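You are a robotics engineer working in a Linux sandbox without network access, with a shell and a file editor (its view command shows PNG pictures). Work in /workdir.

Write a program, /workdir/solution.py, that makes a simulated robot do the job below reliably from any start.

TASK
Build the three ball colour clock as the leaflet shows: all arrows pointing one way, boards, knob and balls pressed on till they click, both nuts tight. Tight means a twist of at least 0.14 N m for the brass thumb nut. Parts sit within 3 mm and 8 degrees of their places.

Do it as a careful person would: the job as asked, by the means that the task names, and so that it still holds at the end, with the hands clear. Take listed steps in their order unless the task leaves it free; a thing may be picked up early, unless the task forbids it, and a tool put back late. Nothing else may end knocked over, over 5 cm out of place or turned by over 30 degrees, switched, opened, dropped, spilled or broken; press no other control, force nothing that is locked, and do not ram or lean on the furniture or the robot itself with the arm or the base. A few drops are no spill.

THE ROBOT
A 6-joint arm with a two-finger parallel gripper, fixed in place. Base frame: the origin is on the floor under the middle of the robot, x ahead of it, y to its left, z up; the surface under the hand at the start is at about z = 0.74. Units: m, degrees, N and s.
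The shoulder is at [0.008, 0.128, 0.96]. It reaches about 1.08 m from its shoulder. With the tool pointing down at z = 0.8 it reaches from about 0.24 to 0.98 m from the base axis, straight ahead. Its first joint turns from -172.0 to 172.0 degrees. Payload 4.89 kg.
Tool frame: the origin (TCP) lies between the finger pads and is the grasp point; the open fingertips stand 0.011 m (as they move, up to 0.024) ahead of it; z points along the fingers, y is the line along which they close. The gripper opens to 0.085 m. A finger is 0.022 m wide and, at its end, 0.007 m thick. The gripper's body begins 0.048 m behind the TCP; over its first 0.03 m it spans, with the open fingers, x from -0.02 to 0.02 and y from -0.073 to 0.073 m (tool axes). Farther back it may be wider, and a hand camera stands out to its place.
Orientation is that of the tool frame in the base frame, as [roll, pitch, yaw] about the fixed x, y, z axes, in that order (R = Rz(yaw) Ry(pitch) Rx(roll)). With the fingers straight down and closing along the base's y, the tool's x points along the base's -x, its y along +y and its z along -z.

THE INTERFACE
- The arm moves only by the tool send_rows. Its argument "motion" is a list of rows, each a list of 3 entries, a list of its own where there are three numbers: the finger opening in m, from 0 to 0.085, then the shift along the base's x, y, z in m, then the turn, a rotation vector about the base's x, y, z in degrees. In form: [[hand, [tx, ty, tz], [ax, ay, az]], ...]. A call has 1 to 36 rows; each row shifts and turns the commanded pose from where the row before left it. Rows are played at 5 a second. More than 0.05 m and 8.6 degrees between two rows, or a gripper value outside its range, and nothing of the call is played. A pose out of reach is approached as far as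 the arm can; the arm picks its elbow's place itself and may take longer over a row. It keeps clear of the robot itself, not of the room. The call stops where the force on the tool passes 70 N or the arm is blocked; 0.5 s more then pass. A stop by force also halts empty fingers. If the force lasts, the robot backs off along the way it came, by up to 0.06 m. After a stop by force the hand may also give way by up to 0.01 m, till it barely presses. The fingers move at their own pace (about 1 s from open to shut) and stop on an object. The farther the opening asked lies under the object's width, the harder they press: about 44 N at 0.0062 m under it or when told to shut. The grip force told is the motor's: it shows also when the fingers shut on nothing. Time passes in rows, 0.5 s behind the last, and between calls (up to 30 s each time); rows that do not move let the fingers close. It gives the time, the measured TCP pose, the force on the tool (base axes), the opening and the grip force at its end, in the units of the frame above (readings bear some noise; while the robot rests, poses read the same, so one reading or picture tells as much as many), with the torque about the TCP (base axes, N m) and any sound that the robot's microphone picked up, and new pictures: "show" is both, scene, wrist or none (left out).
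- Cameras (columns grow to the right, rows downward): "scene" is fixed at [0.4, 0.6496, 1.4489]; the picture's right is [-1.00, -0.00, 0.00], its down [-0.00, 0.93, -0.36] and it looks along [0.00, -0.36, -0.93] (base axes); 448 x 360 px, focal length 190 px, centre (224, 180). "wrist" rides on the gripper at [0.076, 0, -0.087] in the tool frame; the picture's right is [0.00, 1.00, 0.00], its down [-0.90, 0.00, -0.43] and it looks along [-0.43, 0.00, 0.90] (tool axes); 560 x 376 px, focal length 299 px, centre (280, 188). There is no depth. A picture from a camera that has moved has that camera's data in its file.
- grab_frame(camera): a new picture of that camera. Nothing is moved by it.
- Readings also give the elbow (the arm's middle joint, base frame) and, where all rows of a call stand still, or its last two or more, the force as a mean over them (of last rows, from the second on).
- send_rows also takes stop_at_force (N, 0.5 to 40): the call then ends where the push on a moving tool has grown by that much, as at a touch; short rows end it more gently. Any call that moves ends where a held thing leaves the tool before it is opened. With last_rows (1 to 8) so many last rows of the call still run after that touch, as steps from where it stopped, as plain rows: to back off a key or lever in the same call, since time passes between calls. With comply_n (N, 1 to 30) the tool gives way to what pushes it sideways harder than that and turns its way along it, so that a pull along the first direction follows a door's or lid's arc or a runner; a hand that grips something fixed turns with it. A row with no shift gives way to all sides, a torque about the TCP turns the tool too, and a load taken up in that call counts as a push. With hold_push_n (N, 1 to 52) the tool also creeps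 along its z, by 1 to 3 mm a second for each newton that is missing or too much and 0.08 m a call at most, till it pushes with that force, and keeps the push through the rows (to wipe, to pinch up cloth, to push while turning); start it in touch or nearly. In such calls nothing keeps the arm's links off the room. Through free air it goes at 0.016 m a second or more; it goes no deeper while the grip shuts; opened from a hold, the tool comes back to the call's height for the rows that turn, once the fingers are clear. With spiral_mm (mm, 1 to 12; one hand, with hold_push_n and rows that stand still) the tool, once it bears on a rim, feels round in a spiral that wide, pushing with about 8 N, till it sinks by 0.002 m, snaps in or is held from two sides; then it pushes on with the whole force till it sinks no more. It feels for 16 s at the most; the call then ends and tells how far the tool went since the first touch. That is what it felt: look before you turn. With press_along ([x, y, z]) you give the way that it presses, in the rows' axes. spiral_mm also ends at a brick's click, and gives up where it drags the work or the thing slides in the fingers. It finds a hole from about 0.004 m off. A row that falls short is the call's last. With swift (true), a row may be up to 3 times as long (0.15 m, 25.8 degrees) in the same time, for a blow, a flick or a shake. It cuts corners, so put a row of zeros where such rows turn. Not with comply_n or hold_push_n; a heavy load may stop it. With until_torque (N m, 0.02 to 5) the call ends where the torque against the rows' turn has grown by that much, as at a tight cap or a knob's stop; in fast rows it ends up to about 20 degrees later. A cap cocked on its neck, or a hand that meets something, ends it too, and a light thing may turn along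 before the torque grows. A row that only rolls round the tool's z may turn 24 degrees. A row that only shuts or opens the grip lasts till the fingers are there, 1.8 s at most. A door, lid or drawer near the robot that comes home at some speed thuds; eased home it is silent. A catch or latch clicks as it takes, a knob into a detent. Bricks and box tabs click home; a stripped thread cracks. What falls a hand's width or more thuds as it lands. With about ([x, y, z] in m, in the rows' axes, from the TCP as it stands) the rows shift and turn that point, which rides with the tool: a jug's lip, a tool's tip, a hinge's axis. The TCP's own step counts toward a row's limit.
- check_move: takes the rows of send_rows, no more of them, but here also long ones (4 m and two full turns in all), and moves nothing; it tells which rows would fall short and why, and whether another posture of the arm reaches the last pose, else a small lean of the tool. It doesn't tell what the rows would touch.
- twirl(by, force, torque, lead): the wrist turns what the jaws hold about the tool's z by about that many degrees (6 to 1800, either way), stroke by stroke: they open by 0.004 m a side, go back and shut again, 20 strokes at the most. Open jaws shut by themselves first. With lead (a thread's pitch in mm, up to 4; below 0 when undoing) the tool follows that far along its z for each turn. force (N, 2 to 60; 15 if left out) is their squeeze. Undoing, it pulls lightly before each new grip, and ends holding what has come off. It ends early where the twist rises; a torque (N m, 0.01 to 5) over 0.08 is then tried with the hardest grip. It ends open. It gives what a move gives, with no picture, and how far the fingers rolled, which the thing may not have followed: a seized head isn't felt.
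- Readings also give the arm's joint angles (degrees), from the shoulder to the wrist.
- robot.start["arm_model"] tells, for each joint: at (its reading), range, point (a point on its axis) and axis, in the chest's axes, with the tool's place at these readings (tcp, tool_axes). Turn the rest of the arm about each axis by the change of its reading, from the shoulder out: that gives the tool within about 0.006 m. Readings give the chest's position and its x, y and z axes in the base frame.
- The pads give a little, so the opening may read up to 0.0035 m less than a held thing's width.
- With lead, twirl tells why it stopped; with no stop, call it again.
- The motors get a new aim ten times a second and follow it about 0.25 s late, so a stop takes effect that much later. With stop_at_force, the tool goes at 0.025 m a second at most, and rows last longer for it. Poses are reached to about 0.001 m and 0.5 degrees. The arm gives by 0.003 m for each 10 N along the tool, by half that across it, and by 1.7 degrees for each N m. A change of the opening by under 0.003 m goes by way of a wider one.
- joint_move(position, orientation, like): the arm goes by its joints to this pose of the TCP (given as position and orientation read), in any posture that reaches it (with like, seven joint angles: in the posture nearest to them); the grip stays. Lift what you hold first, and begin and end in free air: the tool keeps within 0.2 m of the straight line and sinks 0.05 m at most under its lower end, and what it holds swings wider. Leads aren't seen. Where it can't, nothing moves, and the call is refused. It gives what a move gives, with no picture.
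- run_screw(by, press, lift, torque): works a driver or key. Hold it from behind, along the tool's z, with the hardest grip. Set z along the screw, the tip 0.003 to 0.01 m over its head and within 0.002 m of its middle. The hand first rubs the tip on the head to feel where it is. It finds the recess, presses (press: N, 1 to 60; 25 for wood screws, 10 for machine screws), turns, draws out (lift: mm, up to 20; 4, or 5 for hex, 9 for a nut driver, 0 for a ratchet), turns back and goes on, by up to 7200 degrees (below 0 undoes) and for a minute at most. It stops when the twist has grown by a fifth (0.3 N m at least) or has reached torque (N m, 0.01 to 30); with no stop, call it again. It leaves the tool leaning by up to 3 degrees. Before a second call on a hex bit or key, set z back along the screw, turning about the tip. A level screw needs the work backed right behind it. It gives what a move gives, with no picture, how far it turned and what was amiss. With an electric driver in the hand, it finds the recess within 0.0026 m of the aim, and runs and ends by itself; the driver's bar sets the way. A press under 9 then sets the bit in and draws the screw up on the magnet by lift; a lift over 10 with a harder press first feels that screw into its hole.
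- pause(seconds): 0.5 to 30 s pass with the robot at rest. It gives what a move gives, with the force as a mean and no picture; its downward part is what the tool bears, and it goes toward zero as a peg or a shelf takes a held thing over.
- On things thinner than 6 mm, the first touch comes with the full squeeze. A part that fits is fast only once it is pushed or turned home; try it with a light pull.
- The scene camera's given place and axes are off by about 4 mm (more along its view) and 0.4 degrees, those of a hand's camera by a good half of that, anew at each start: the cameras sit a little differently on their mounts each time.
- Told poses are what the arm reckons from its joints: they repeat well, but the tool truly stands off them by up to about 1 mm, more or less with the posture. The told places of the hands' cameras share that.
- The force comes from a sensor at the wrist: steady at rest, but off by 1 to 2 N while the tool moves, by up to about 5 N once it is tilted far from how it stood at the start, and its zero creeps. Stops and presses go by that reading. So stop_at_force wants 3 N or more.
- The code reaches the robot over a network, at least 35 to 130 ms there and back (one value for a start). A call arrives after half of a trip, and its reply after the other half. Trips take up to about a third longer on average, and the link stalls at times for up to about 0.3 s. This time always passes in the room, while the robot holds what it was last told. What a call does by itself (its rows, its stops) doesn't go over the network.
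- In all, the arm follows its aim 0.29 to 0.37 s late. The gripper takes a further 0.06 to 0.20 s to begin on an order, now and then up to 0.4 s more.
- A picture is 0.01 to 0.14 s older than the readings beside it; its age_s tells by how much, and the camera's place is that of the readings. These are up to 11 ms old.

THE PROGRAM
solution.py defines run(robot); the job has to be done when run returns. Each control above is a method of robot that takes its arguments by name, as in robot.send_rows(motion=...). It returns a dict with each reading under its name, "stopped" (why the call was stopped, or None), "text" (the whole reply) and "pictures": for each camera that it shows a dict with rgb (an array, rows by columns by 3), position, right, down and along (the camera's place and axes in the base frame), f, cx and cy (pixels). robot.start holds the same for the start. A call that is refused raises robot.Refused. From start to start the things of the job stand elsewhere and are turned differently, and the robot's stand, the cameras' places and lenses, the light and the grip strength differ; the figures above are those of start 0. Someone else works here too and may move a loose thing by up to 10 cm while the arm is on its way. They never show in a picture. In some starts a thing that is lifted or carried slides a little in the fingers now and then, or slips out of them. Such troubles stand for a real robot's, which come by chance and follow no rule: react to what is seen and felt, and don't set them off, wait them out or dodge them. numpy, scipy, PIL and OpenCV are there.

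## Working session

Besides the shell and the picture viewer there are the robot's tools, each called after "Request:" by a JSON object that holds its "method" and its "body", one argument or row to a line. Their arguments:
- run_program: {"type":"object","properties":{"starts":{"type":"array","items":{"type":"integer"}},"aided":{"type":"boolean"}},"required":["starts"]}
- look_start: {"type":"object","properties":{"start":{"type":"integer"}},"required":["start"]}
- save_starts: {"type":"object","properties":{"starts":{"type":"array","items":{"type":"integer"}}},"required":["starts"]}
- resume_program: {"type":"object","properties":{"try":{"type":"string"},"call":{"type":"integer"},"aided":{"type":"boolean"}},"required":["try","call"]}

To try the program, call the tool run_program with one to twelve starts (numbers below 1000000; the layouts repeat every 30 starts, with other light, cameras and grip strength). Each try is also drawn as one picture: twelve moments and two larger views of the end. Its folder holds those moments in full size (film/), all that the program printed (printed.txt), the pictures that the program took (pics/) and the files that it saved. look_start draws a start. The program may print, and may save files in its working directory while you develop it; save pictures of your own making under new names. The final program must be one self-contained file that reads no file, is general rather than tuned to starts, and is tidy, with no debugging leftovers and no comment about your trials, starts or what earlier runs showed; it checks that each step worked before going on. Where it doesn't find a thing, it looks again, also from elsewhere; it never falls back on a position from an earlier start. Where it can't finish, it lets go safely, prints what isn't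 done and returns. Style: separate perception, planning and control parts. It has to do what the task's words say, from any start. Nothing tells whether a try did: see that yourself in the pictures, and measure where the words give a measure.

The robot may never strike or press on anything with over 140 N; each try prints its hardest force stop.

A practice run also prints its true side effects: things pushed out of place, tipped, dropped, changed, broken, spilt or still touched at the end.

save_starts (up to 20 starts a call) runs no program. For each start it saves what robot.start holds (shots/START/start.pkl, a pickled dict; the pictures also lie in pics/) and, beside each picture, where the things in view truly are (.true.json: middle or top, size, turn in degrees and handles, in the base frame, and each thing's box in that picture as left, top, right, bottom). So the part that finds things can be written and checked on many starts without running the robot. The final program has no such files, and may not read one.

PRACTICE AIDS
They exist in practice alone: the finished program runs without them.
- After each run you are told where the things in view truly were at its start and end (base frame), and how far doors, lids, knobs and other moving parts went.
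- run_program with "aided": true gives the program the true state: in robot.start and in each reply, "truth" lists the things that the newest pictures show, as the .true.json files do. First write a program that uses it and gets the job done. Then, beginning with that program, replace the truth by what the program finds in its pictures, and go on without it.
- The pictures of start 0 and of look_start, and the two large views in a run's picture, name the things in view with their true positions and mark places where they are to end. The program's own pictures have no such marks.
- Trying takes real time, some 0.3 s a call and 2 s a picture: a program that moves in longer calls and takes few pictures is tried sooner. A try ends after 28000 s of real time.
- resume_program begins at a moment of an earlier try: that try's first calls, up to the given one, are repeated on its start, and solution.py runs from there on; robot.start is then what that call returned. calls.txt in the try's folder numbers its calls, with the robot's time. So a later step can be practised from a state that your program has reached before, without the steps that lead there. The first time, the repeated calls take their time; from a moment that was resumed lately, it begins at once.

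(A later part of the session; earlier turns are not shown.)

```bash
cd /workdir && cat src/a_head.py src/b_shapes.py src/c_kit.py
```

```text
"""Builds the three ball colour clock with a one-armed robot.

The file has five parts: the kit's drawing, perception, planning, control and the job itself.
Lengths are in metres and angles in degrees, except in the drawings, which are in millimetres.
"""
import itertools

import cv2
import numpy as np
from scipy import ndimage
from scipy.spatial.transform import Rotation

MM = 0.001
X, Y, Z = np.eye(3)


# ======================================================================== geometry

def unit(v):
    v = np.asarray(v, float)
    return v / np.maximum(np.linalg.norm(v, axis=-1, keepdims=True), 1e-12)


def turn(vector):
    """The rotation matrix of a rotation vector in degrees."""
    return Rotation.from_rotvec(np.asarray(vector, float), degrees=True).as_matrix()


def turn_vector(R):
    return Rotation.from_matrix(R).as_rotvec(degrees=True)


def turn_between(a, b):
    """The shortest rotation that takes direction a to direction b."""
    axis = np.cross(a, b)
    if np.linalg.norm(axis) < 1e-9:
        axis = np.cross(a, X if abs(a[0]) < 0.9 else Y)
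    return turn(unit(axis) * angle(a, b))


def angle(a, b):
    return float(np.degrees(np.arccos(np.clip(unit(a) @ unit(b), -1, 1))))


def heading(v):
    return float(np.degrees(np.arctan2(v[1], v[0])))


def level(yaw):
    """The level unit vector with this heading."""
    return np.array([np.cos(np.radians(yaw)), np.sin(np.radians(yaw)), 0.0])


def wrap(a):
    return (a + 180.0) % 360.0 - 180.0


def gap(a, b):
    """The distance between two points, seen from above."""
    return float(np.hypot(a[0] - b[0], a[1] - b[1]))


class Pose:
    """A rigid placement: the columns of R are the axes, p is the origin."""

    def __init__(self, R=None, p=(0, 0, 0)):
        self.R = np.eye(3) if R is None else np.array(R, float)
        self.p = np.array(p, float)

    def __matmul__(self, other):
        return Pose(self.R @ other.R, self.R @ other.p + self.p)

    def __call__(self, points):
        return np.asarray(points, float) @ self.R.T + self.p

    def local(self, points):
        return (np.asarray(points, float) - self.p) @ self.R

    def inverse(self):
        return Pose(self.R.T, -self.R.T @ self.p)

    def shifted(self, d):
        return Pose(self.R, self.p + d)

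    def turned(self, R, about=None):
        about = self.p if about is None else about
        return Pose(R @ self.R, about + R @ (self.p - about))

    def toward(self, other, share):
        return Pose(turn(share * turn_vector(other.R @ self.R.T)) @ self.R, self.p + share * (other.p - self.p))

    def apart(self, other):
        """The distance and the angle between two poses."""
        return np.linalg.norm(other.p - self.p), np.linalg.norm(turn_vector(other.R @ self.R.T))

    @property
    def yaw(self):
        return heading(self.R[:, 0])

    @property
    def tilt(self):
        return angle(self.R[:, 2], Z)


def flat_pose(p, yaw=0.0):
    return Pose(turn(Z * yaw), p)


# ======================================================================== the kit's drawing

def stroke(a, b, spacing):
    """Points and tangents along a straight edge, short of its corners."""
    a, b = np.asarray(a, float), np.asarray(b, float)
    n = max(1, int(np.linalg.norm(b - a) / spacing - 0.37))
    share = (np.arange(n) + 1.0) / (n + 1)
    return a + share[:, None] * (b - a), np.tile(unit(b - a), (n, 1))


def ring(centre, radius, spacing, u=X, v=Y):
    n = max(12, int(6.3 * radius / spacing))
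    a = (np.arange(n)[:, None] + 0.5) * 2 * np.pi / n
    return centre + radius * (np.cos(a) * u + np.sin(a) * v), np.cos(a) * v - np.sin(a) * u


class Block:
    """A box. Like all solids it gives the edges seen from an eye, and where rays from the eye hit it."""

    def __init__(self, x, y, length, width, z0, z1, top=(0, 0, 0), side=None):
        self.lo = np.array([x - length / 2, y - width / 2, z0]) * MM
        self.hi = np.array([x + length / 2, y + width / 2, z1]) * MM
        self.top = np.array(top, float)
        self.side = 0.6 * self.top if side is None else np.array(side, float)
        self.cache = {}

    def edges(self, eye, spacing):
        if spacing not in self.cache:
            corners = np.array(list(itertools.product(*zip(self.lo, self.hi))))
            self.cache[spacing] = [stroke(corners[i], corners[i | bit], spacing)
                                   for i in range(8) for bit in (1, 2, 4) if not i & bit]
        return self.cache[spacing]

    def hit(self, eye, rays):
        inverse = 1.0 / np.where(np.abs(rays) < 1e-12, 1e-12, rays)
        a, b = (self.lo - eye) * inverse, (self.hi - eye) * inverse
        near, far = np.minimum(a, b), np.maximum(a, b).min(1)
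        t = near.max(1)
        on_top = (near[:, 2] == t) & (eye[2] > self.hi[2])
        return np.where((t < far) & (t > 0), t, np.inf), np.where(on_top[:, None], self.top, self.side)


class Drum:
    """An upright cylinder."""

    def __init__(self, x, y, diameter, z0, z1, top, side=None):
        self.centre, self.radius = np.array([x, y, 0.0]) * MM, diameter / 2 * MM
        self.z0, self.z1 = z0 * MM, z1 * MM
        self.top = np.array(top, float)
        self.side = 0.6 * self.top if side is None else np.array(side, float)

    def edges(self, eye, spacing):
        found = [ring(self.centre + z * Z, self.radius, spacing) for z in (self.z0, self.z1)]
        toward = (eye - self.centre) * [1, 1, 0]
        cos = min(1.0, self.radius / max(np.linalg.norm(toward), 1e-9))
        for sign in (-1, 1):
            out = cos * unit(toward) + sign * np.sqrt(1 - cos * cos) * np.cross(Z, unit(toward))
            foot = self.centre + self.radius * out
            found.append(stroke(foot + self.z0 * Z, foot + self.z1 * Z, spacing))
        return found

    def hit(self, eye, rays):
        o, d = (eye - self.centre)[:2], rays[:, :2]
        a, b = np.maximum((d * d).sum(1), 1e-12), d @ o
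        square = b * b - a * (o @ o - self.radius ** 2)
        root = np.sqrt(np.maximum(square, 0))
        dz = np.where(np.abs(rays[:, 2]) < 1e-12, 1e-12, rays[:, 2])
        t0, t1 = (self.z0 - eye[2]) / dz, (self.z1 - eye[2]) / dz
        wall, cap = (-b - root) / a, np.minimum(t0, t1)
        t = np.maximum(wall, cap)
        met = (square > 0) & (t > 0) & (t < np.minimum((-b + root) / a, np.maximum(t0, t1)))
        return np.where(met, t, np.inf), np.where((cap > wall)[:, None], self.top, self.side)


class Globe:
    """A sphere about the origin."""

    def __init__(self, diameter, colour):
        self.radius, self.colour = diameter / 2 * MM, np.array(colour, float)

    def edges(self, eye, spacing):
        toward, sin = unit(eye), min(0.99, self.radius / np.linalg.norm(eye))
        u = unit(np.cross(toward, [0.31, 0.83, 0.07]))
        return [ring(toward * self.radius * sin, self.radius * np.sqrt(1 - sin * sin), spacing, u, np.cross(toward, u))]

    def hit(self, eye, rays):
        b = rays @ eye
        square = b * b - eye @ eye + self.radius ** 2
        t = -b - np.sqrt(np.maximum(square, 0))
        return np.where((square > 0) & (t > 0), t, np.inf), np.tile(self.colour, (len(rays), 1))


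class Mark:
    """A convex patch on a face at height z: a polygon (corners anticlockwise) or a disc (x, y, diameter)."""

    def __init__(self, z, colour, corners=None, disc=None):
        self.z, self.colour = z * MM, np.array(colour, float)
        self.corners = None if corners is None else np.array([[x, y, z] for x, y in corners]) * MM
        self.disc = None if disc is None else (np.array([disc[0], disc[1], z]) * MM, disc[2] / 2 * MM)

    def edges(self, eye, spacing):
        if self.disc:
            return [ring(*self.disc, spacing)]
        return [stroke(a, b, spacing) for a, b in zip(self.corners, np.roll(self.corners, -1, 0))]

    def covers(self, points):
        inside = np.abs(points[:, 2] - self.z) < 1e-6
        if self.disc:
            return inside & (np.linalg.norm(points - self.disc[0], axis=1) < self.disc[1])
        for a, b in zip(self.corners, np.roll(self.corners, -1, 0)):
            inside &= (b[0] - a[0]) * (points[:, 1] - a[1]) > (b[1] - a[1]) * (points[:, 0] - a[0])
        return inside


def arrow(x0, x1, y, width, z, colour):
    return Mark(z, colour, [(x0, y + width / 2), (x0, y - width / 2), (x1, y)])


def patch(x, y, length, width, z, colour):
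    return Mark(z, colour, [(x + i * length / 2, y + j * width / 2) for i, j in ((-1, -1), (1, -1), (1, 1), (-1, 1))])


class Shape:
    """A thing made of solids, with marks on its faces."""

    def __init__(self, solids, marks=(), spacing=1.5):
        self.solids, self.marks, self.spacing = list(solids), list(marks), spacing * MM

    def edges(self, eye):
        found = [e for piece in self.solids + self.marks for e in piece.edges(eye, self.spacing)]
        return np.vstack([e[0] for e in found]), np.vstack([e[1] for e in found])

    def cast(self, eye, rays):
        """How far each unit ray goes before it hits (inf if it misses), and the colour that it meets."""
        depth, colour = np.full(len(rays), np.inf), np.zeros((len(rays), 3))
        for solid in self.solids:
            t, c = solid.hit(eye, rays)
            nearer = t < depth
            depth[nearer], colour[nearer] = t[nearer], c[nearer]
        points = eye + rays * np.minimum(depth, 9.0)[:, None]
        for mark in self.marks:
            colour[mark.covers(points)] = mark.colour
        return depth, colour


GROUND = (125, 120, 115)
BLACK, DARK, WHITE, STEEL = (22, 22, 24), (45, 45, 45), (215, 215, 212), (150, 150, 150)


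LENS = Pose(turn(-25.5 * Y) @ turn(90 * Z), [0.0758, 0.0, -0.0874])


def fingertip(opening):
    """How far the fingertips stand ahead of the TCP."""
    swing = (opening / 2 + 0.0005 - 0.0055) / 0.0571
    return 0.0243 - 0.0571 * (1 - np.sqrt(1 - min(swing, 0.9) ** 2)) * 0.95


def finger_shape(opening):
    half, tip = opening / 2 / MM, fingertip(opening) / MM
    solids = [Block(0, 0, 44, 100, -120, -58)]
    for side in (-1, 1):
        solids += [Block(0, side * (half + 4), 22, 8, tip - 38, tip),
                   Block(0, side * (half + 9), 16, 10, tip - 38, tip - 14),
                   Block(0, side * (half + 10), 27, 20, -100, tip - 36),
                   Block(0, side * (half / 2 + 32), 27, 36, -100, tip - 47)]
    return Shape(solids)


def base_shape():
    headers = [(-35, -32, 59, 41), (60, -32, 23, 19)] + [(x, 30, 21, 15) for x in (-46, 0, 46)]
    solids = [Block(0, 0, 219.4, 124.6, 0, 8.4, BLACK, BLACK), Block(0, 0, 212, 119, 8.4, 10, WHITE, BLACK)]
    solids += [Block(*header, 10, 14.6, BLACK, BLACK) for header in headers]
    solids += [Drum(x, 30, 5.4, 10, 42, (90, 90, 90), (90, 90, 90)) for x in (-96, 96)]
    marks = [arrow(-88, -76.5, -32, 9, 10, DARK), arrow(26.2, 37.7, -32, 9, 10, DARK)]
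    return Shape(solids, marks + [arrow(x - 3.8, x + 4.4, 14.5, 5.6, 10, DARK) for x in (-46, 0, 46)], 2.5)


def board_shape(length, width, skirt, colour, solids, marks, spacing):
    plate = [Block(0, 0, length, width, 7.7, 9.3, colour), Block(0, 0, skirt, width, 0, 7.7, BLACK, BLACK)]
    return Shape(plate + solids, marks, spacing)


BLUE, RED, GREEN, ORANGE, BRASS = (25, 50, 120), (170, 40, 50), (20, 115, 65), (205, 115, 40), (150, 110, 25)
SHAPES = {
    "base": base_shape(),
    "blue": board_shape(69.8, 45.7, 64, BLUE, [Block(20, 0, 12, 12, 9.3, 14, STEEL), Drum(20, 0, 5.5, 14, 24, STEEL)],
                        [arrow(-20, -3, -11.1, 13.4, 9.3, WHITE), patch(-11.7, 8, 30.4, 7, 9.3, DARK)], 1.5),
    "red": board_shape(31.9, 23.9, 28, RED, [Drum(-7, 0, 12.2, 9.3, 11.4, STEEL, STEEL)],
                       [arrow(2.5, 13.6, -4, 8.9, 9.3, WHITE), patch(7.8, 6, 5.2, 3.9, 9.3, DARK)], 1.0),
    "green": board_shape(30.8, 19.8, 26, GREEN, [Drum(-0.5, 0, 8.3, 9.3, 11.7, WHITE, STEEL)],
                         [arrow(5.7, 14.8, 0, 7.4, 9.3, WHITE), patch(-10.7, 0, 5.1, 6.4, 9.3, DARK)], 1.0),
    "knob": Shape([Drum(0, 0, 17.6, 0, 10, ORANGE), Drum(0, 0, 16.4, 10, 14.5, ORANGE)], [], 1.0),
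    "spacer": Shape([Drum(0, 0, 15.1, 0, 17.8, WHITE)], [Mark(z, DARK, disc=(0, 0, 6.5)) for z in (0, 17.8)], 1.0),
    "nut": Shape([Drum(0, 0, 21.3, 4, 14, BRASS, BRASS), Drum(0, 0, 12, 0, 4, BRASS, BRASS)],
                 [Mark(z, BLACK, disc=(0, 0, 6)) for z in (0, 14)], 1.0),
    "bar": Shape([Block(0, 0, 216, 38, 0, 5, BLACK, BLACK)]
                 + [Drum(x, 0, d, z0, z1, top, STEEL) for x in (-46, 0, 46)
                    for d, z0, z1, top in ((9.4, 5, 11, STEEL), (6, 11, 14, WHITE))], [], 2.0),
    "ball": Shape([Globe(40, WHITE)], [], 1.5),
}
```

```bash
cd /workdir && cat src/d_view.py src/e_fit.py src/h_kin.py
```

```text
# ======================================================================== perception: pictures and edges

class View:
    """A picture with its camera. The camera's axes are right, down and along."""

    def __init__(self, picture, tool=None, opening=None, mount=None):
        self.rgb = np.asarray(picture["rgb"])
        axes = np.column_stack([picture["right"], picture["down"], picture["along"]])
        self.told = Pose(Rotation.from_matrix(axes).as_matrix(), picture["position"])
        if tool is not None:
            self.told = tool @ LENS
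        self.f, self.centre = float(picture["f"]), np.array([picture["cx"], picture["cy"]]) - 0.5
        self.size = np.array(self.rgb.shape[1::-1])
        self.tool, self.opening = tool, opening
        self.smooth = cv2.GaussianBlur(self.rgb.astype(np.float32), (0, 0), 0.6)
        self.mount(mount or Pose())
        self.fingers = self._finger_depth()

    def mount(self, correction):
        """Sets how the camera really sits, against its told place."""
        self.camera = self.told @ correction
        self.eye = self.camera.p

    def pixel(self, points):
        q = self.camera.local(points)
        return self.centre + self.f * q[..., :2] / np.maximum(q[..., 2:], 1e-4)

    def ray(self, uv):
        xy = (np.asarray(uv, float) - self.centre) / self.f
        return unit(np.concatenate([xy, np.ones_like(xy[..., :1])], -1) @ self.camera.R.T)

    def at_height(self, uv, z):
        rays = self.ray(uv)
        return self.eye + rays * (z - self.eye[2]) / np.minimum(rays[..., 2:], -1e-3)

    def sample(self, uv, image=None):
        uv = np.asarray(uv, np.float32)
        grid = uv.reshape(-1, uv.shape[-2], 2)
        found = cv2.remap(self.smooth if image is None else image, grid, None, cv2.INTER_LINEAR,
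                          borderMode=cv2.BORDER_REPLICATE)
        return found.reshape(uv.shape[:-1] + found.shape[2:])

    def shows(self, points, border=3):
        """Whether these points are inside the picture and not behind the fingers."""
        uv = self.pixel(points)
        inside = ((uv > border) & (uv < self.size - 1 - border)).all(-1)
        i = np.clip(uv / 4, 0, np.array(self.fingers.shape[::-1]) - 1).astype(int)
        return inside & (self.fingers[i[..., 1], i[..., 0]] > np.linalg.norm(points - self.eye, axis=-1) + 2 * MM)

    def _finger_depth(self):
        """A coarse depth picture of the robot's own fingers."""
        u, v = np.meshgrid(np.arange(1.5, self.size[0], 4), np.arange(1.5, self.size[1], 4))
        if self.tool is None:
            return np.full(u.shape, np.inf)
        rays = self.ray(np.stack([u, v], -1).reshape(-1, 2)) @ self.tool.R
        depth, _ = finger_shape(self.opening).cast(self.tool.local(self.eye), rays)
        return ndimage.minimum_filter(depth.reshape(u.shape), 3)


class Edges:
    """The edges of a shape at a pose that a view should show, and where the picture has them."""

    def __init__(self, view, shape, pose, others=()):
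        self.view = view
        eye = pose.local(view.eye)
        points, tangents = shape.edges(eye)
        world = pose(points)
        reach = np.linalg.norm(points - eye, axis=1)
        keep = view.shows(world) & (shape.cast(eye, unit(points - eye))[0] > reach - 0.4 * MM)
        for other, place in others:
            keep &= other.cast(place.local(view.eye), unit(world - view.eye) @ place.R)[0] > reach - 1.5 * MM
        self.index = np.flatnonzero(keep)
        world, n = world[keep], len(self.index)
        uv = view.pixel(world)
        along = view.pixel(world + MM * tangents[keep] @ pose.R.T) - uv
        normal = unit(along)[:, ::-1] * [1, -1]
        depth, colour = shape.cast(eye, view.ray(np.vstack([uv + 0.8 * normal, uv - 0.8 * normal])) @ pose.R)
        free = np.isinf(depth).reshape(2, n)
        colour[np.isinf(depth)] = GROUND
        change = colour[:n] - colour[n:]
        outline = free.any(0)
        useful = ((np.linalg.norm(change, axis=1) > 35) | outline) & ~free.all(0)
        useful &= np.linalg.norm(along, axis=1) > 0.25 * MM * view.f / reach[keep]
        self.index, self.points = self.index[useful], points[keep][useful]
        self.uv, self.normal, self.change = uv[useful], normal[useful], unit(change[useful])
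        self.unsigned = (outline & (np.minimum(colour[:n].max(1), colour[n:].max(1)) > 60))[useful]

    def slopes(self, offsets, shift=0.0):
        """The picture's contrast across each edge, at these pixel offsets (evenly spaced by half a pixel)."""
        steps = np.concatenate([[offsets[0] - 1, offsets[0] - 0.5], offsets, [offsets[-1] + 0.5, offsets[-1] + 1]])
        line = (self.uv + shift)[:, None] + steps[None, :, None] * self.normal[:, None]
        beside = self.normal[:, None, ::-1] * [1, -1]
        profile = sum(self.view.sample(line + k * beside) for k in (-1, 0, 1)) / 3
        slope = profile[:, 4:] - profile[:, :-4]
        signed = np.einsum("nkc,nc->nk", slope, self.change)
        return np.where(self.unsigned[:, None], np.linalg.norm(slope, axis=2), signed)

    def search(self, reach):
        """Sets offset (pixels along the normal) and strength (0 to 1) of the likeliest edge within reach."""
        if not len(self.uv):
            self.offset = self.strength = np.zeros(0)
            return self
        offsets = np.arange(-np.ceil(reach) - 0.5, np.ceil(reach) + 0.6, 0.5)
        s = self.slopes(offsets)
        mid = s[:, 1:-1]
        peak = (mid >= s[:, :-2]) & (mid > s[:, 2:]) & (mid > 0)
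        merit = peak * np.sqrt(np.abs(mid)) * np.exp(-0.5 * (offsets[1:-1] / (0.8 * reach)) ** 2)
        rows, k = np.arange(len(s)), merit.argmax(1) + 1
        a, b, c = s[rows, k - 1], s[rows, k], s[rows, k + 1]
        self.offset = offsets[k] + 0.25 * np.clip((a - c) / np.minimum(a - 2 * b + c, -1e-6), -1, 1)
        self.strength = peak[rows, k - 1] * np.clip((b - 5) / 20, 0, 1)
        self.target = self.uv + self.offset[:, None] * self.normal
        return self

    def misfit(self, pose):
        """How far off each edge is at this pose, in pixels, and how that changes as its point moves."""
        view, world = self.view, pose(self.points)
        q = view.camera.local(world)
        error = ((view.pixel(world) - self.target) * self.normal).sum(1)
        lean = -(self.normal * q[:, :2]).sum(1, keepdims=True) / q[:, 2:]
        return error, (view.f / q[:, 2:] * np.hstack([self.normal, lean])) @ view.camera.R.T, world


class Fit:
    """A pose that has been fitted to pictures, and how well the pictures bear it out."""

    def __init__(self, pose, edges):
        self.pose, self.edges = pose, edges
        self.count = sum(len(e.uv) for e in edges)
        met = [np.minimum(1, 2 * e.strength) * np.exp(-0.5 * (e.offset / 0.8) ** 2) for e in edges]
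        self.shares = [float(m.mean()) if len(m) else 0.0 for m in met]
        self.support = float(np.concatenate(met).sum() / max(self.count, 1))


def nudged(pose, step):
    """The pose moved by a step of millimetres and degrees."""
    return Pose(turn(step[3:]) @ pose.R, pose.p + step[:3] * MM)


def departure(pose, home):
    return np.concatenate([(pose.p - home.p) / MM, turn_vector(pose.R @ home.R.T)])


def rates(pull, lever):
    """How errors change with a step, from how they change as their points move."""
    return np.hstack([pull * MM, np.cross(lever, pull) * np.pi / 180])


def fit(shape, pose, views, doubt, reaches=(4, 2.5, 1.5), axes=None, home=None, others=()):
    """Moves a shape till its edges lie on those of the pictures.

    doubt tells how far (3 times mm, 3 times degrees, along the given axes) the pose may be from home.
    """
    home = home or pose
    frame = np.kron(np.eye(2), np.eye(3) if axes is None else axes)
    belief = frame @ np.diag(1.0 / np.square(doubt)) @ frame.T
    for reach in reaches:
        edges = [Edges(view, shape, pose, others).search(reach) for view in views]
        for _ in range(3):
            H, g = belief.copy(), belief @ departure(pose, home)
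            for e in edges:
                if len(e.uv):
                    error, pull, world = e.misfit(pose)
                    J, weight = rates(pull, world - pose.p), 0.5 * e.strength / (1 + (error / (0.3 * reach)) ** 2)
                    H, g = H + J.T @ (J * weight[:, None]), g + J.T @ (weight * error)
            pose = nudged(pose, -np.linalg.solve(H, g))
    return Fit(pose, [Edges(view, shape, pose, others).search(1.5) for view in views])


def calibrate(shape, pose, views, mount):
    """Fits the camera's mount together with a thing that it has seen from several sides."""
    belief = np.diag(1.0 / np.square([50, 50, 20, 3, 3, 20, 3, 3, 3, 0.3, 0.3, 0.3]))
    home = pose
    for reach in (9, 6, 4, 2.5, 1.5, 1.5):
        edges = [Edges(view, shape, pose).search(reach) for view in views]
        for _ in range(3):
            H, g = belief.copy(), belief @ np.concatenate([departure(pose, home), departure(mount, Pose())])
            for e in edges:
                if len(e.uv):
                    error, pull, world = e.misfit(pose)
                    axes = e.view.told.R
                    J = np.hstack([rates(pull, world - pose.p), -rates(pull @ axes, (world - e.view.eye) @ axes)])
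                    weight = 0.1 * e.strength / (1 + (error / (0.4 * reach)) ** 2)
                    H, g = H + J.T @ (J * weight[:, None]), g + J.T @ (weight * error)
            step = -np.linalg.solve(H, g)
            pose, mount = nudged(pose, step[:6]), nudged(mount, step[6:])
            for view in views:
                view.mount(mount)
    return Fit(pose, [Edges(view, shape, pose).search(1.5) for view in views]), mount


# ======================================================================== planning: the arm's reach

HAND_DOWN = np.diag([-1.0, 1.0, -1.0])


def hand(yaw, pitch=0.0):
    """The hand's axes. Its camera looks toward yaw; the fingers lean that way by pitch."""
    return turn(Z * yaw) @ turn(-Y * pitch) @ HAND_DOWN


def hand_parts(R):
    """Splits the hand's axes into a yaw and a lean (a level rotation vector) that follows it."""
    lean = turn_between(-Z, R[:, 2])
    return heading(-(lean.T @ R)[:, 0]), turn_vector(lean)


class Reach:
    """The arm's links, taken from the robot's own model, and its joint angles for a pose of the tool."""

    def __init__(self, start):
        model = start["arm_model"]
        points, chest = np.array(model["point"]), np.array(start["chest position"])
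        self.pivot = chest + points[0]
        out = level(model["at"][0])
        side = np.cross(Z, out)
        shoulder, elbow, wrist, neck = ([(points[i] - points[0]) @ out, points[i][2]] for i in (1, 3, 4, 5))
        self.upper = np.linalg.norm(np.subtract(elbow, shoulder))
        self.fore = np.linalg.norm(np.subtract(wrist, elbow))
        tcp, along = np.array(model["tcp"]), np.array(model["tool_axes"])[:, 2]
        self.offset = (points[5] - points[0]) @ side
        self.tool = (tcp - points[5]) @ along
        self.knuckle = np.linalg.norm(tcp - self.tool * along - points[5] - ((tcp - points[5]) @ side) * side) \
            + np.linalg.norm(np.subtract(neck, wrist))
        self.ranges = np.delete(np.array(model["range"]), 2, 0)

    def solve(self, pose):
        """The six joint angles, the length left before the arm is straight, and the two wrist points."""
        centre = pose.p - self.tool * pose.R[:, 2] - self.pivot
        swing = heading(centre) - np.degrees(np.arcsin(min(1.0, self.offset / max(np.hypot(*centre[:2]), 1e-6))))
        out, side = level(swing), level(swing + 90)
        link = unit(np.cross(pose.R[:, 2], side))
        wrist = centre - self.knuckle * link
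        span = np.hypot(wrist @ out, wrist[2])
        bend = np.arccos(np.clip((span ** 2 - self.upper ** 2 - self.fore ** 2) / (2 * self.upper * self.fore), -1, 1))
        raised = np.arctan2(wrist @ out, wrist[2]) - np.arctan2(self.fore * np.sin(bend),
                                                                self.upper + self.fore * np.cos(bend))
        nod = np.degrees(raised + bend - np.arctan2(link @ out, link[2])) + 90
        roll = np.degrees(np.arctan2(pose.R[:, 1] @ link, -pose.R[:, 0] @ link))
        joints = np.array([swing, np.degrees(raised), np.degrees(bend), nod, angle(pose.R[:, 2], side), roll])
        return joints, self.upper + self.fore - span, self.pivot + np.array([centre, wrist - self.offset * side])

    def allows(self, pose, spare=0.012):
        joints, slack, _ = self.solve(pose)
        inside = (joints > self.ranges[:, 0] + 3) & (joints < self.ranges[:, 1] - 3)
        return bool(inside.all() and slack > spare and 25 < joints[4] < 155 and joints[2] < 150)

    def path(self, start, end, count):
        """Poses from start to end: straight, with the hand turning the way that its last joint allows."""
        (yaw0, lean0), (yaw1, lean1) = hand_parts(start.R), hand_parts(end.R)
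        first, last = self.solve(start)[0], self.solve(end)[0]
        rough = (last[0] - last[5]) - (first[0] - first[5])
        sweep = rough + wrap(yaw1 - yaw0 - rough)
        return [Pose(turn(lean0 + s * (lean1 - lean0)) @ hand(yaw0 + s * sweep), start.p + s * (end.p - start.p))
                for s in (np.linspace(0, 1, count) if np.isscalar(count) else count)], abs(sweep) + np.linalg.norm(lean1 - lean0)
```

```bash
cd /workdir && cat dev/lib.py dev/u.py dev/arm0.py dev/x.py dev/e5.py dev/v4.py
```

```text
import glob,pickle,json,os,sys,time
for _f in sorted(glob.glob('/workdir/src/[a-y]_*.py')): exec(compile(open(_f).read(),_f,'exec'),globals())
from u import gam,grid,save
np.set_printoptions(precision=3,suppress=True,linewidth=170)
def tool_of(pos,ori): return Pose(Rotation.from_euler('xyz',ori,degrees=True).as_matrix(),pos)
def draw(view,edges,k=2,box=None,g=0.7):
    im=cv2.resize(gam(view.rgb,g),None,fx=k,fy=k,interpolation=cv2.INTER_CUBIC)
    for e in edges:
        st=getattr(e,'strength',np.ones(len(e.uv))); off=getattr(e,'offset',np.zeros(len(e.uv)))
        for (u,v),s,o in zip(e.uv,st,off):
            c=(0,255,0) if s>0.3 and abs(o)<0.8 else (255,0,255)
            cv2.circle(im,(int(round(((u+.5)*k-.5)*16)),int(round(((v+.5)*k-.5)*16))),12,c,-1,cv2.LINE_AA,4)
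    if box is not None:
        (u,v),r=box; im=cv2.getRectSubPix(im,(int(2*r*k),int(2*r*k)),(float(u*k),float(v*k)))
    return im
import pickle,glob,cv2,numpy as np,json
def proj(p,P):
    d=np.asarray(P,float)-p['position']
    z=d@p['along']
    return np.stack([p['cx']+p['f']*(d@p['right'])/z,p['cy']+p['f']*(d@p['down'])/z],-1)
def ray(p,uv):
    uv=np.asarray(uv,float)
    return p['along']+((uv[...,0:1]-p['cx'])*p['right']+(uv[...,1:2]-p['cy'])*p['down'])/p['f']
def onz(p,uv,z):
    r=ray(p,uv); return p['position']+r*((z-p['position'][2])/r[...,2:3])
def ortho(p,c,yaw,w,h,res):
    a=np.radians(yaw); ex=np.array([np.cos(a),np.sin(a),0]); ey=np.array([-np.sin(a),np.cos(a),0])
    xs=(np.arange(int(w/res))-int(w/res)/2+.5)*res; ys=-(np.arange(int(h/res))-int(h/res)/2+.5)*res
    P=np.asarray(c)+xs[None,:,None]*ex+ys[:,None,None]*ey
    uv=(proj(p,P)-0.5).astype(np.float32)
    return cv2.remap(p['rgb'],uv[...,0],uv[...,1],cv2.INTER_CUBIC)
def gam(im,g=0.6): return (255*(im/255.)**g).astype(np.uint8)
def grid(ims,n):
    ims=list(ims)
    while len(ims)%n: ims.append(np.zeros_like(ims[0]))
    return np.vstack([np.hstack(ims[i:i+n]) for i in range(0,len(ims),n)])
def save(f,im): cv2.imwrite('/workdir/pics/'+f+'.png',np.ascontiguousarray(im[...,::-1]))
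import pickle
class Arm:
    def __init__(self, robot):
        self.robot, self.reach = robot, Reach(robot.start)
        self.opening = 0.085
        self.mount = Pose()
        self.truth=robot.start.get('truth',[])
        self.read(robot.start)

    def read(self, reply):
        self.reply = reply
        self.pose = Pose(Rotation.from_euler("xyz", reply["orientation"], degrees=True).as_matrix(), reply["position"])
        self.force, self.torque = np.array(reply["ft_force"]), np.array(reply["ft_torque"])
        self.width = reply["gripper_width"]
        return reply

    def rows(self, poses):
        return [[float(self.opening), (b.p - a.p).tolist(), turn_vector(b.R @ a.R.T).tolist()] for a, b in zip(poses, poses[1:])]

    def send(self, rows, **options):
        for i in range(0, len(rows), 36):
            reply = self.read(self.robot.send_rows(motion=rows[i:i + 36], **options))
            if reply["stopped"] or "out of reach" in reply["text"]:
                if 'as was asked' not in str(reply['stopped']): print('STOP',reply['stopped'],[l for l in reply['text'].split('\n') if 'reach' in l])
                break
        return reply

    def still(self, n=1):
        return [[float(self.opening), [0, 0, 0], [0, 0, 0]]] * n

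    def move(self, target, opening=None, step=0.045, **options):
        if opening is not None: self.opening=opening
        if not self.reach.allows(target): print('NOT ALLOWED',target.p,self.reach.solve(target)[:2]); return None
        sweep = self.reach.path(self.pose, target, 2)[1]
        n = int(np.ceil(max(np.linalg.norm(target.p - self.pose.p) / step, sweep / 7.5,1)))
        share = np.concatenate([[0],np.cumsum([0.5]+[1]*(n-1)+[0.5])])/n
        return self.send(self.rows(self.reach.path(self.pose, target, share)[0]) + self.still(1), **options)

    def grip(self, opening):
        self.opening=opening
        return self.send(self.still(2))

    def look(self,tag=None):
        o=self.robot.grab_frame(camera='wrist'); self.truth=o.get('truth',[])
        if tag: pickle.dump((o['pictures']['wrist'],self.truth,self.reply['position'],self.reply['orientation'],self.width),open(f'{tag}.pkl','wb'))
        return View(o['pictures']['wrist'],self.pose,self.width,self.mount)

    def aim(self,point,R,dist,v=-0.12):
        return Pose(R,np.asarray(point)-R@LENS(unit([0,v,1])*dist))

    def hop(self,target,z=0.86,**k):
        if gap(target.p,self.pose.p)>0.01 or self.pose.apart(target)[1]>10:
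            if self.pose.p[2]<z-0.002: self.move(Pose(self.pose.R,[*self.pose.p[:2],z]))
            if target.p[2]<z: self.move(Pose(target.R,[*target.p[:2],z]))
        return self.move(target,**k)
NAMES={'clock':'base','black':'bar','cream':'spacer','blue':'blue','red':'red','green':'green','orange':'knob','brass':'nut','white':'ball'}
WIDTH={'blue':0.046,'red':0.024,'green':0.020,'knob':0.0176,'spacer':0.015,'nut':0.0215,'bar':0.038,'ball':0.04}
TIPZ={'blue':0.002,'red':0.002,'green':0.002,'knob':0.004,'spacer':0.005,'nut':0.0045,'bar':-0.003,'ball':0.011}
np.set_printoptions(precision=2,suppress=True,linewidth=170)
class X_:
    def __init__(s,robot):
        s.robot=robot; s.a=Arm(robot); s.T=[]; s.note(); s.n=0
    def note(s):
        for t in s.a.truth:
            k=NAMES.get(t['name'].split()[0])
            if k:
                s.T=[u for u in s.T if not(u[0]==k and (gap(u[1].p,t['centre'])<0.015 or k in('base','bar','blue','red','knob')))]
                s.T.append((k,flat_pose(t['centre'][:2]+[t['centre'][2] if k=='ball' else t['foot_top_z'][0]],t['yaw']),t))
    def look(s,tag=''):
        s.n+=1; v=s.a.look(f'{s.n:03d}{tag}'); s.note(); return v
    def get(s,k): return [u[1] for u in s.T if u[0]==k]
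    def say(s,tag):
        r=s.a.reply; extra=[l for l in r['text'].split('\n') if not l.startswith(('mean f','time','position','orient','ft_','gripper','finger_f','joint','elbow','chest'))]
        print(f"  {tag}: t={r['time']} z={s.a.pose.p[2]*1000:.1f} F={s.a.force} T={s.a.torque} w={s.a.width*1000:.1f} g={r['finger_force']}",[l[:200].replace("the force on the tool changed by as much as was asked; the commanded pose now lies on the row's line, as far along as the tool got",'F') for l in extra])
    def calib(s):
        a=s.a; B=s.get('base')[0]; V=[]
        for yaw,pitch,d in[(45,-20,0.23),(45,20,0.19),(-45,10,0.2),(135,10,0.2),(45,0,0.17)]:
            a.hop(a.aim(B([0,0,0.01]),hand(yaw,pitch),d,-0.15)); V.append(s.look('cal'))
        f,a.mount=calibrate(SHAPES['base'],B,V,Pose()); s.B=f.pose
        print('calib',f.pose.p*1000,f.pose.yaw,f.pose.tilt,f.shares,a.mount.p*1000,turn_vector(a.mount.R)*100)
    def fine(s,P,n=3,tol=0.00025):
        a=s.a
        for i in range(n):
            a.move(P,step=0.02); e=a.pose.apart(P)
            if e[0]<tol and e[1]<0.25: break
        return e
    def pick(s,k,P,yaw=None):
        a=s.a
        a.grip(0.085) if a.opening<0.08 else None
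        for i in range(3):
            a.hop(a.aim(P.p,hand(45,0),0.17,-0.15)); v=s.look(k)
            Q=min(s.get(k),key=lambda q:gap(q.p,P.p))
            if gap(Q.p,P.p)<0.01: break
            P=Q
        f=fit(SHAPES[k],Q,[v],[5,5,0.3,0.1,0.1,5]) if k!='bar' else fit(SHAPES[k],Q.shifted(0.007*Z),[v],[5,5,5,5,5,5],reaches=(9,6,4,2,1.5)); P=f.pose
        print(k,'seen',P.p*1000,round(P.yaw,1),round(f.support,2),'truth',Q.p*1000)
        if yaw is None: yaw=P.yaw if abs(wrap(P.yaw-45))<90 else P.yaw+180
        w=WIDTH[k]; foot=P.p[2]-(0.0195 if k=='ball' else 0)
        G=Pose(hand(yaw),[*P.p[:2],foot+TIPZ[k]+fingertip(w)])
        if k=='bar': G=G.turned(turn_between(Z,P.R[:,2]),P.p)
        a.move(G.shifted(0.04*Z),opening=w+0.014); s.fine(G,2); a.grip(0.0); s.say('gripped')
        H=a.pose.inverse()@P
        a.move(a.pose.shifted(0.05*Z)); v=s.look('held'+k)
        f=fit(SHAPES[k],a.pose@H,[v],[1,0.5,0.5,1,2,2],axes=a.pose.R); H2=a.pose.inverse()@f.pose
        print('  in hand',H.p*1000,H2.p*1000,turn_vector(H2.R@H.R.T),round(f.support,2),f.count)
        return H2
    def over(s,k,H,seat,h,others=()):
        a=s.a
        h and a.hop((s.B@seat).shifted(h*Z)@H.inverse(),0.85); v=s.look('over'+k)
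        f=fit(SHAPES[k],a.pose@H,[v],[1,0.5,0.5,1,2,2],axes=a.pose.R); H2=a.pose.inverse()@f.pose
        b=fit(SHAPES['base'],s.B,[v],[3,3,0.2,0.1,0.1,2],others=[(SHAPES[k],f.pose)]+[(SHAPES[n],s.B@p) for n,p in others])
        print('  over: hand',departure(H2,H),round(f.support,2),'base',departure(b.pose,s.B),round(b.support,2),b.count); s.B=b.pose
        return H2
    def down(s,d,force,step=0.001):
        a=s.a; n=int(np.ceil(d/step)); a.send([[a.opening,[0,0,-d/n],[0,0,0]]]*n,stop_at_force=force)
    def rel(s,H,seat): return departure(s.B.inverse()@s.a.pose@H,seat)
    def leave(s,k):
        a=s.a; a.grip(WIDTH[k]+0.01); a.move(a.pose.shifted(0.05*Z))
    def insert(s,k,H,seat,h,force=20,touch=5):
        a=s.a
        for i in range(2):
            s.fine((s.B@seat).shifted(h*Z)@H.inverse())
            if i==0: H=s.over(k,H,seat,None)
        print('  at',s.rel(H,seat))
        s.down(h+0.003,touch,0.001); print('  ',s.rel(H,seat)); s.say('touch')
        if force:
            s.down(0.012,force,0.001); print('  ',s.rel(H,seat)); s.say('press')
        return H
SEAT={'knob':flat_pose([-0.015,-0.032,0.025]),'bar':flat_pose([0,0.03,0.028]),'red':flat_pose([0.06,-0.032,0.01]),'blue':flat_pose([-0.035,-0.032,0.01])}
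def run(robot):
    s=X_(robot); a=s.a
    a.move(Pose(hand(45),[0.22,0.6,1.02])); s.look(); a.move(Pose(hand(45),[0.6,0.25,1.02])); s.look()
    s.calib()
    def loose(k): return [p for p in s.get(k) if not(np.abs(s.B.local(p.p)[:2])<[0.11,0.063]).all()]
    def do(k,seat,h,force=20,yaw=None,leave=True):
        H=s.pick(k,loose(k)[0],yaw)
        if k in('knob','spacer','nut','ball'):
            H=Pose(hand(s.B.yaw).T@s.B.R,H.p)
        if k=='bar' and abs(wrap((a.pose@H).yaw-s.B.yaw))>90: H=H@flat_pose([0,0,0],180)
        a.hop((s.B@seat).shifted((h+0.003)*Z)@H.inverse(),0.86)
        H=s.insert(k,H,seat,h,force)
        if leave:
            s.leave(k); s.look('done'+k); print('  truth',[(s.B.local(u[2]['centre'])*1000,u[2]['tilt'],u[2]['foot_top_z']) for u in s.T if u[0]==k and gap(u[1].p,(s.B@seat).p)<0.03])
        return H
    do('red',SEAT['red'],0.011); do('blue',SEAT['blue'],0.011)
    for x in(-0.046,0,0.046): do('green',flat_pose([x,0.03,0.01]),0.011)
    do('knob',SEAT['knob'],0.013)
    for x in(-0.096,0.096): do('spacer',flat_pose([x,0.03,0.01]),0.037,0)
    do('bar',SEAT['bar'],0.019,0)
    for x in(-0.096,0.096):
        H=do('nut',flat_pose([x,0.03,0.039]),0.008,0,leave=False)
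        a.grip(0.03)
        for i in range(4):
            a.read(robot.twirl(by=720,force=15,torque=0.2,lead=1.0)); s.say('twirl')
            s.look('tw'); print('  truth',[(s.B.local(u[2]['centre'])*1000,u[2]['yaw'],u[2]['tilt'],u[2]['foot_top_z']) for u in s.T if u[0]=='nut' and gap(u[1].p,s.B([x,0.03,0]))<0.03])
            if 'tight' in a.reply['text'] or 'twist' in a.reply['text']: break
        a.opening=0.035; a.move(a.pose.shifted(0.05*Z))
    for x in(-0.046,0,0.046): do('ball',flat_pose([x,0.03,0.0525]),0.013)
from lib import *
def G(n,run):
    p,t,pos,ori,w=pickle.load(open(f'/workdir/runs/{run}/{n}.pkl','rb')); v=View(p,tool_of(pos,ori),w); v.truth=t; v.name=n; return v
if __name__=='__main__':
  out=[]
  for run in('008_start10','008_start26'):
    for n in('b00','b10','b11','b12','b13','b20'):
        v=G(n,run); c=[v.pixel(np.array(t['centre'])) for t in v.truth if 'white' in t['name']]
        uv=min(c,key=lambda q:np.linalg.norm(q-[280,160]))
        out.append(gam(cv2.resize(cv2.getRectSubPix(v.rgb,(120,120),tuple(map(float,uv))),(280,280),interpolation=cv2.INTER_CUBIC),0.8))
  f=[]
  for w in(85,40,0):
    v=G(f'f{w}','008_start10'); im=gam(v.rgb); m=cv2.resize(np.isfinite(v.fingers).astype(np.uint8),(560,376),interpolation=cv2.INTER_NEAREST)
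    cv2.drawContours(im,cv2.findContours(m,0,1)[0],-1,(255,0,0),1); f.append(im)
  s=[gam(G(n,'008_start10').rgb) for n in('s0','s1','b13')]
  save('a',np.vstack([grid(out,6),grid(f+s,3)]))
```

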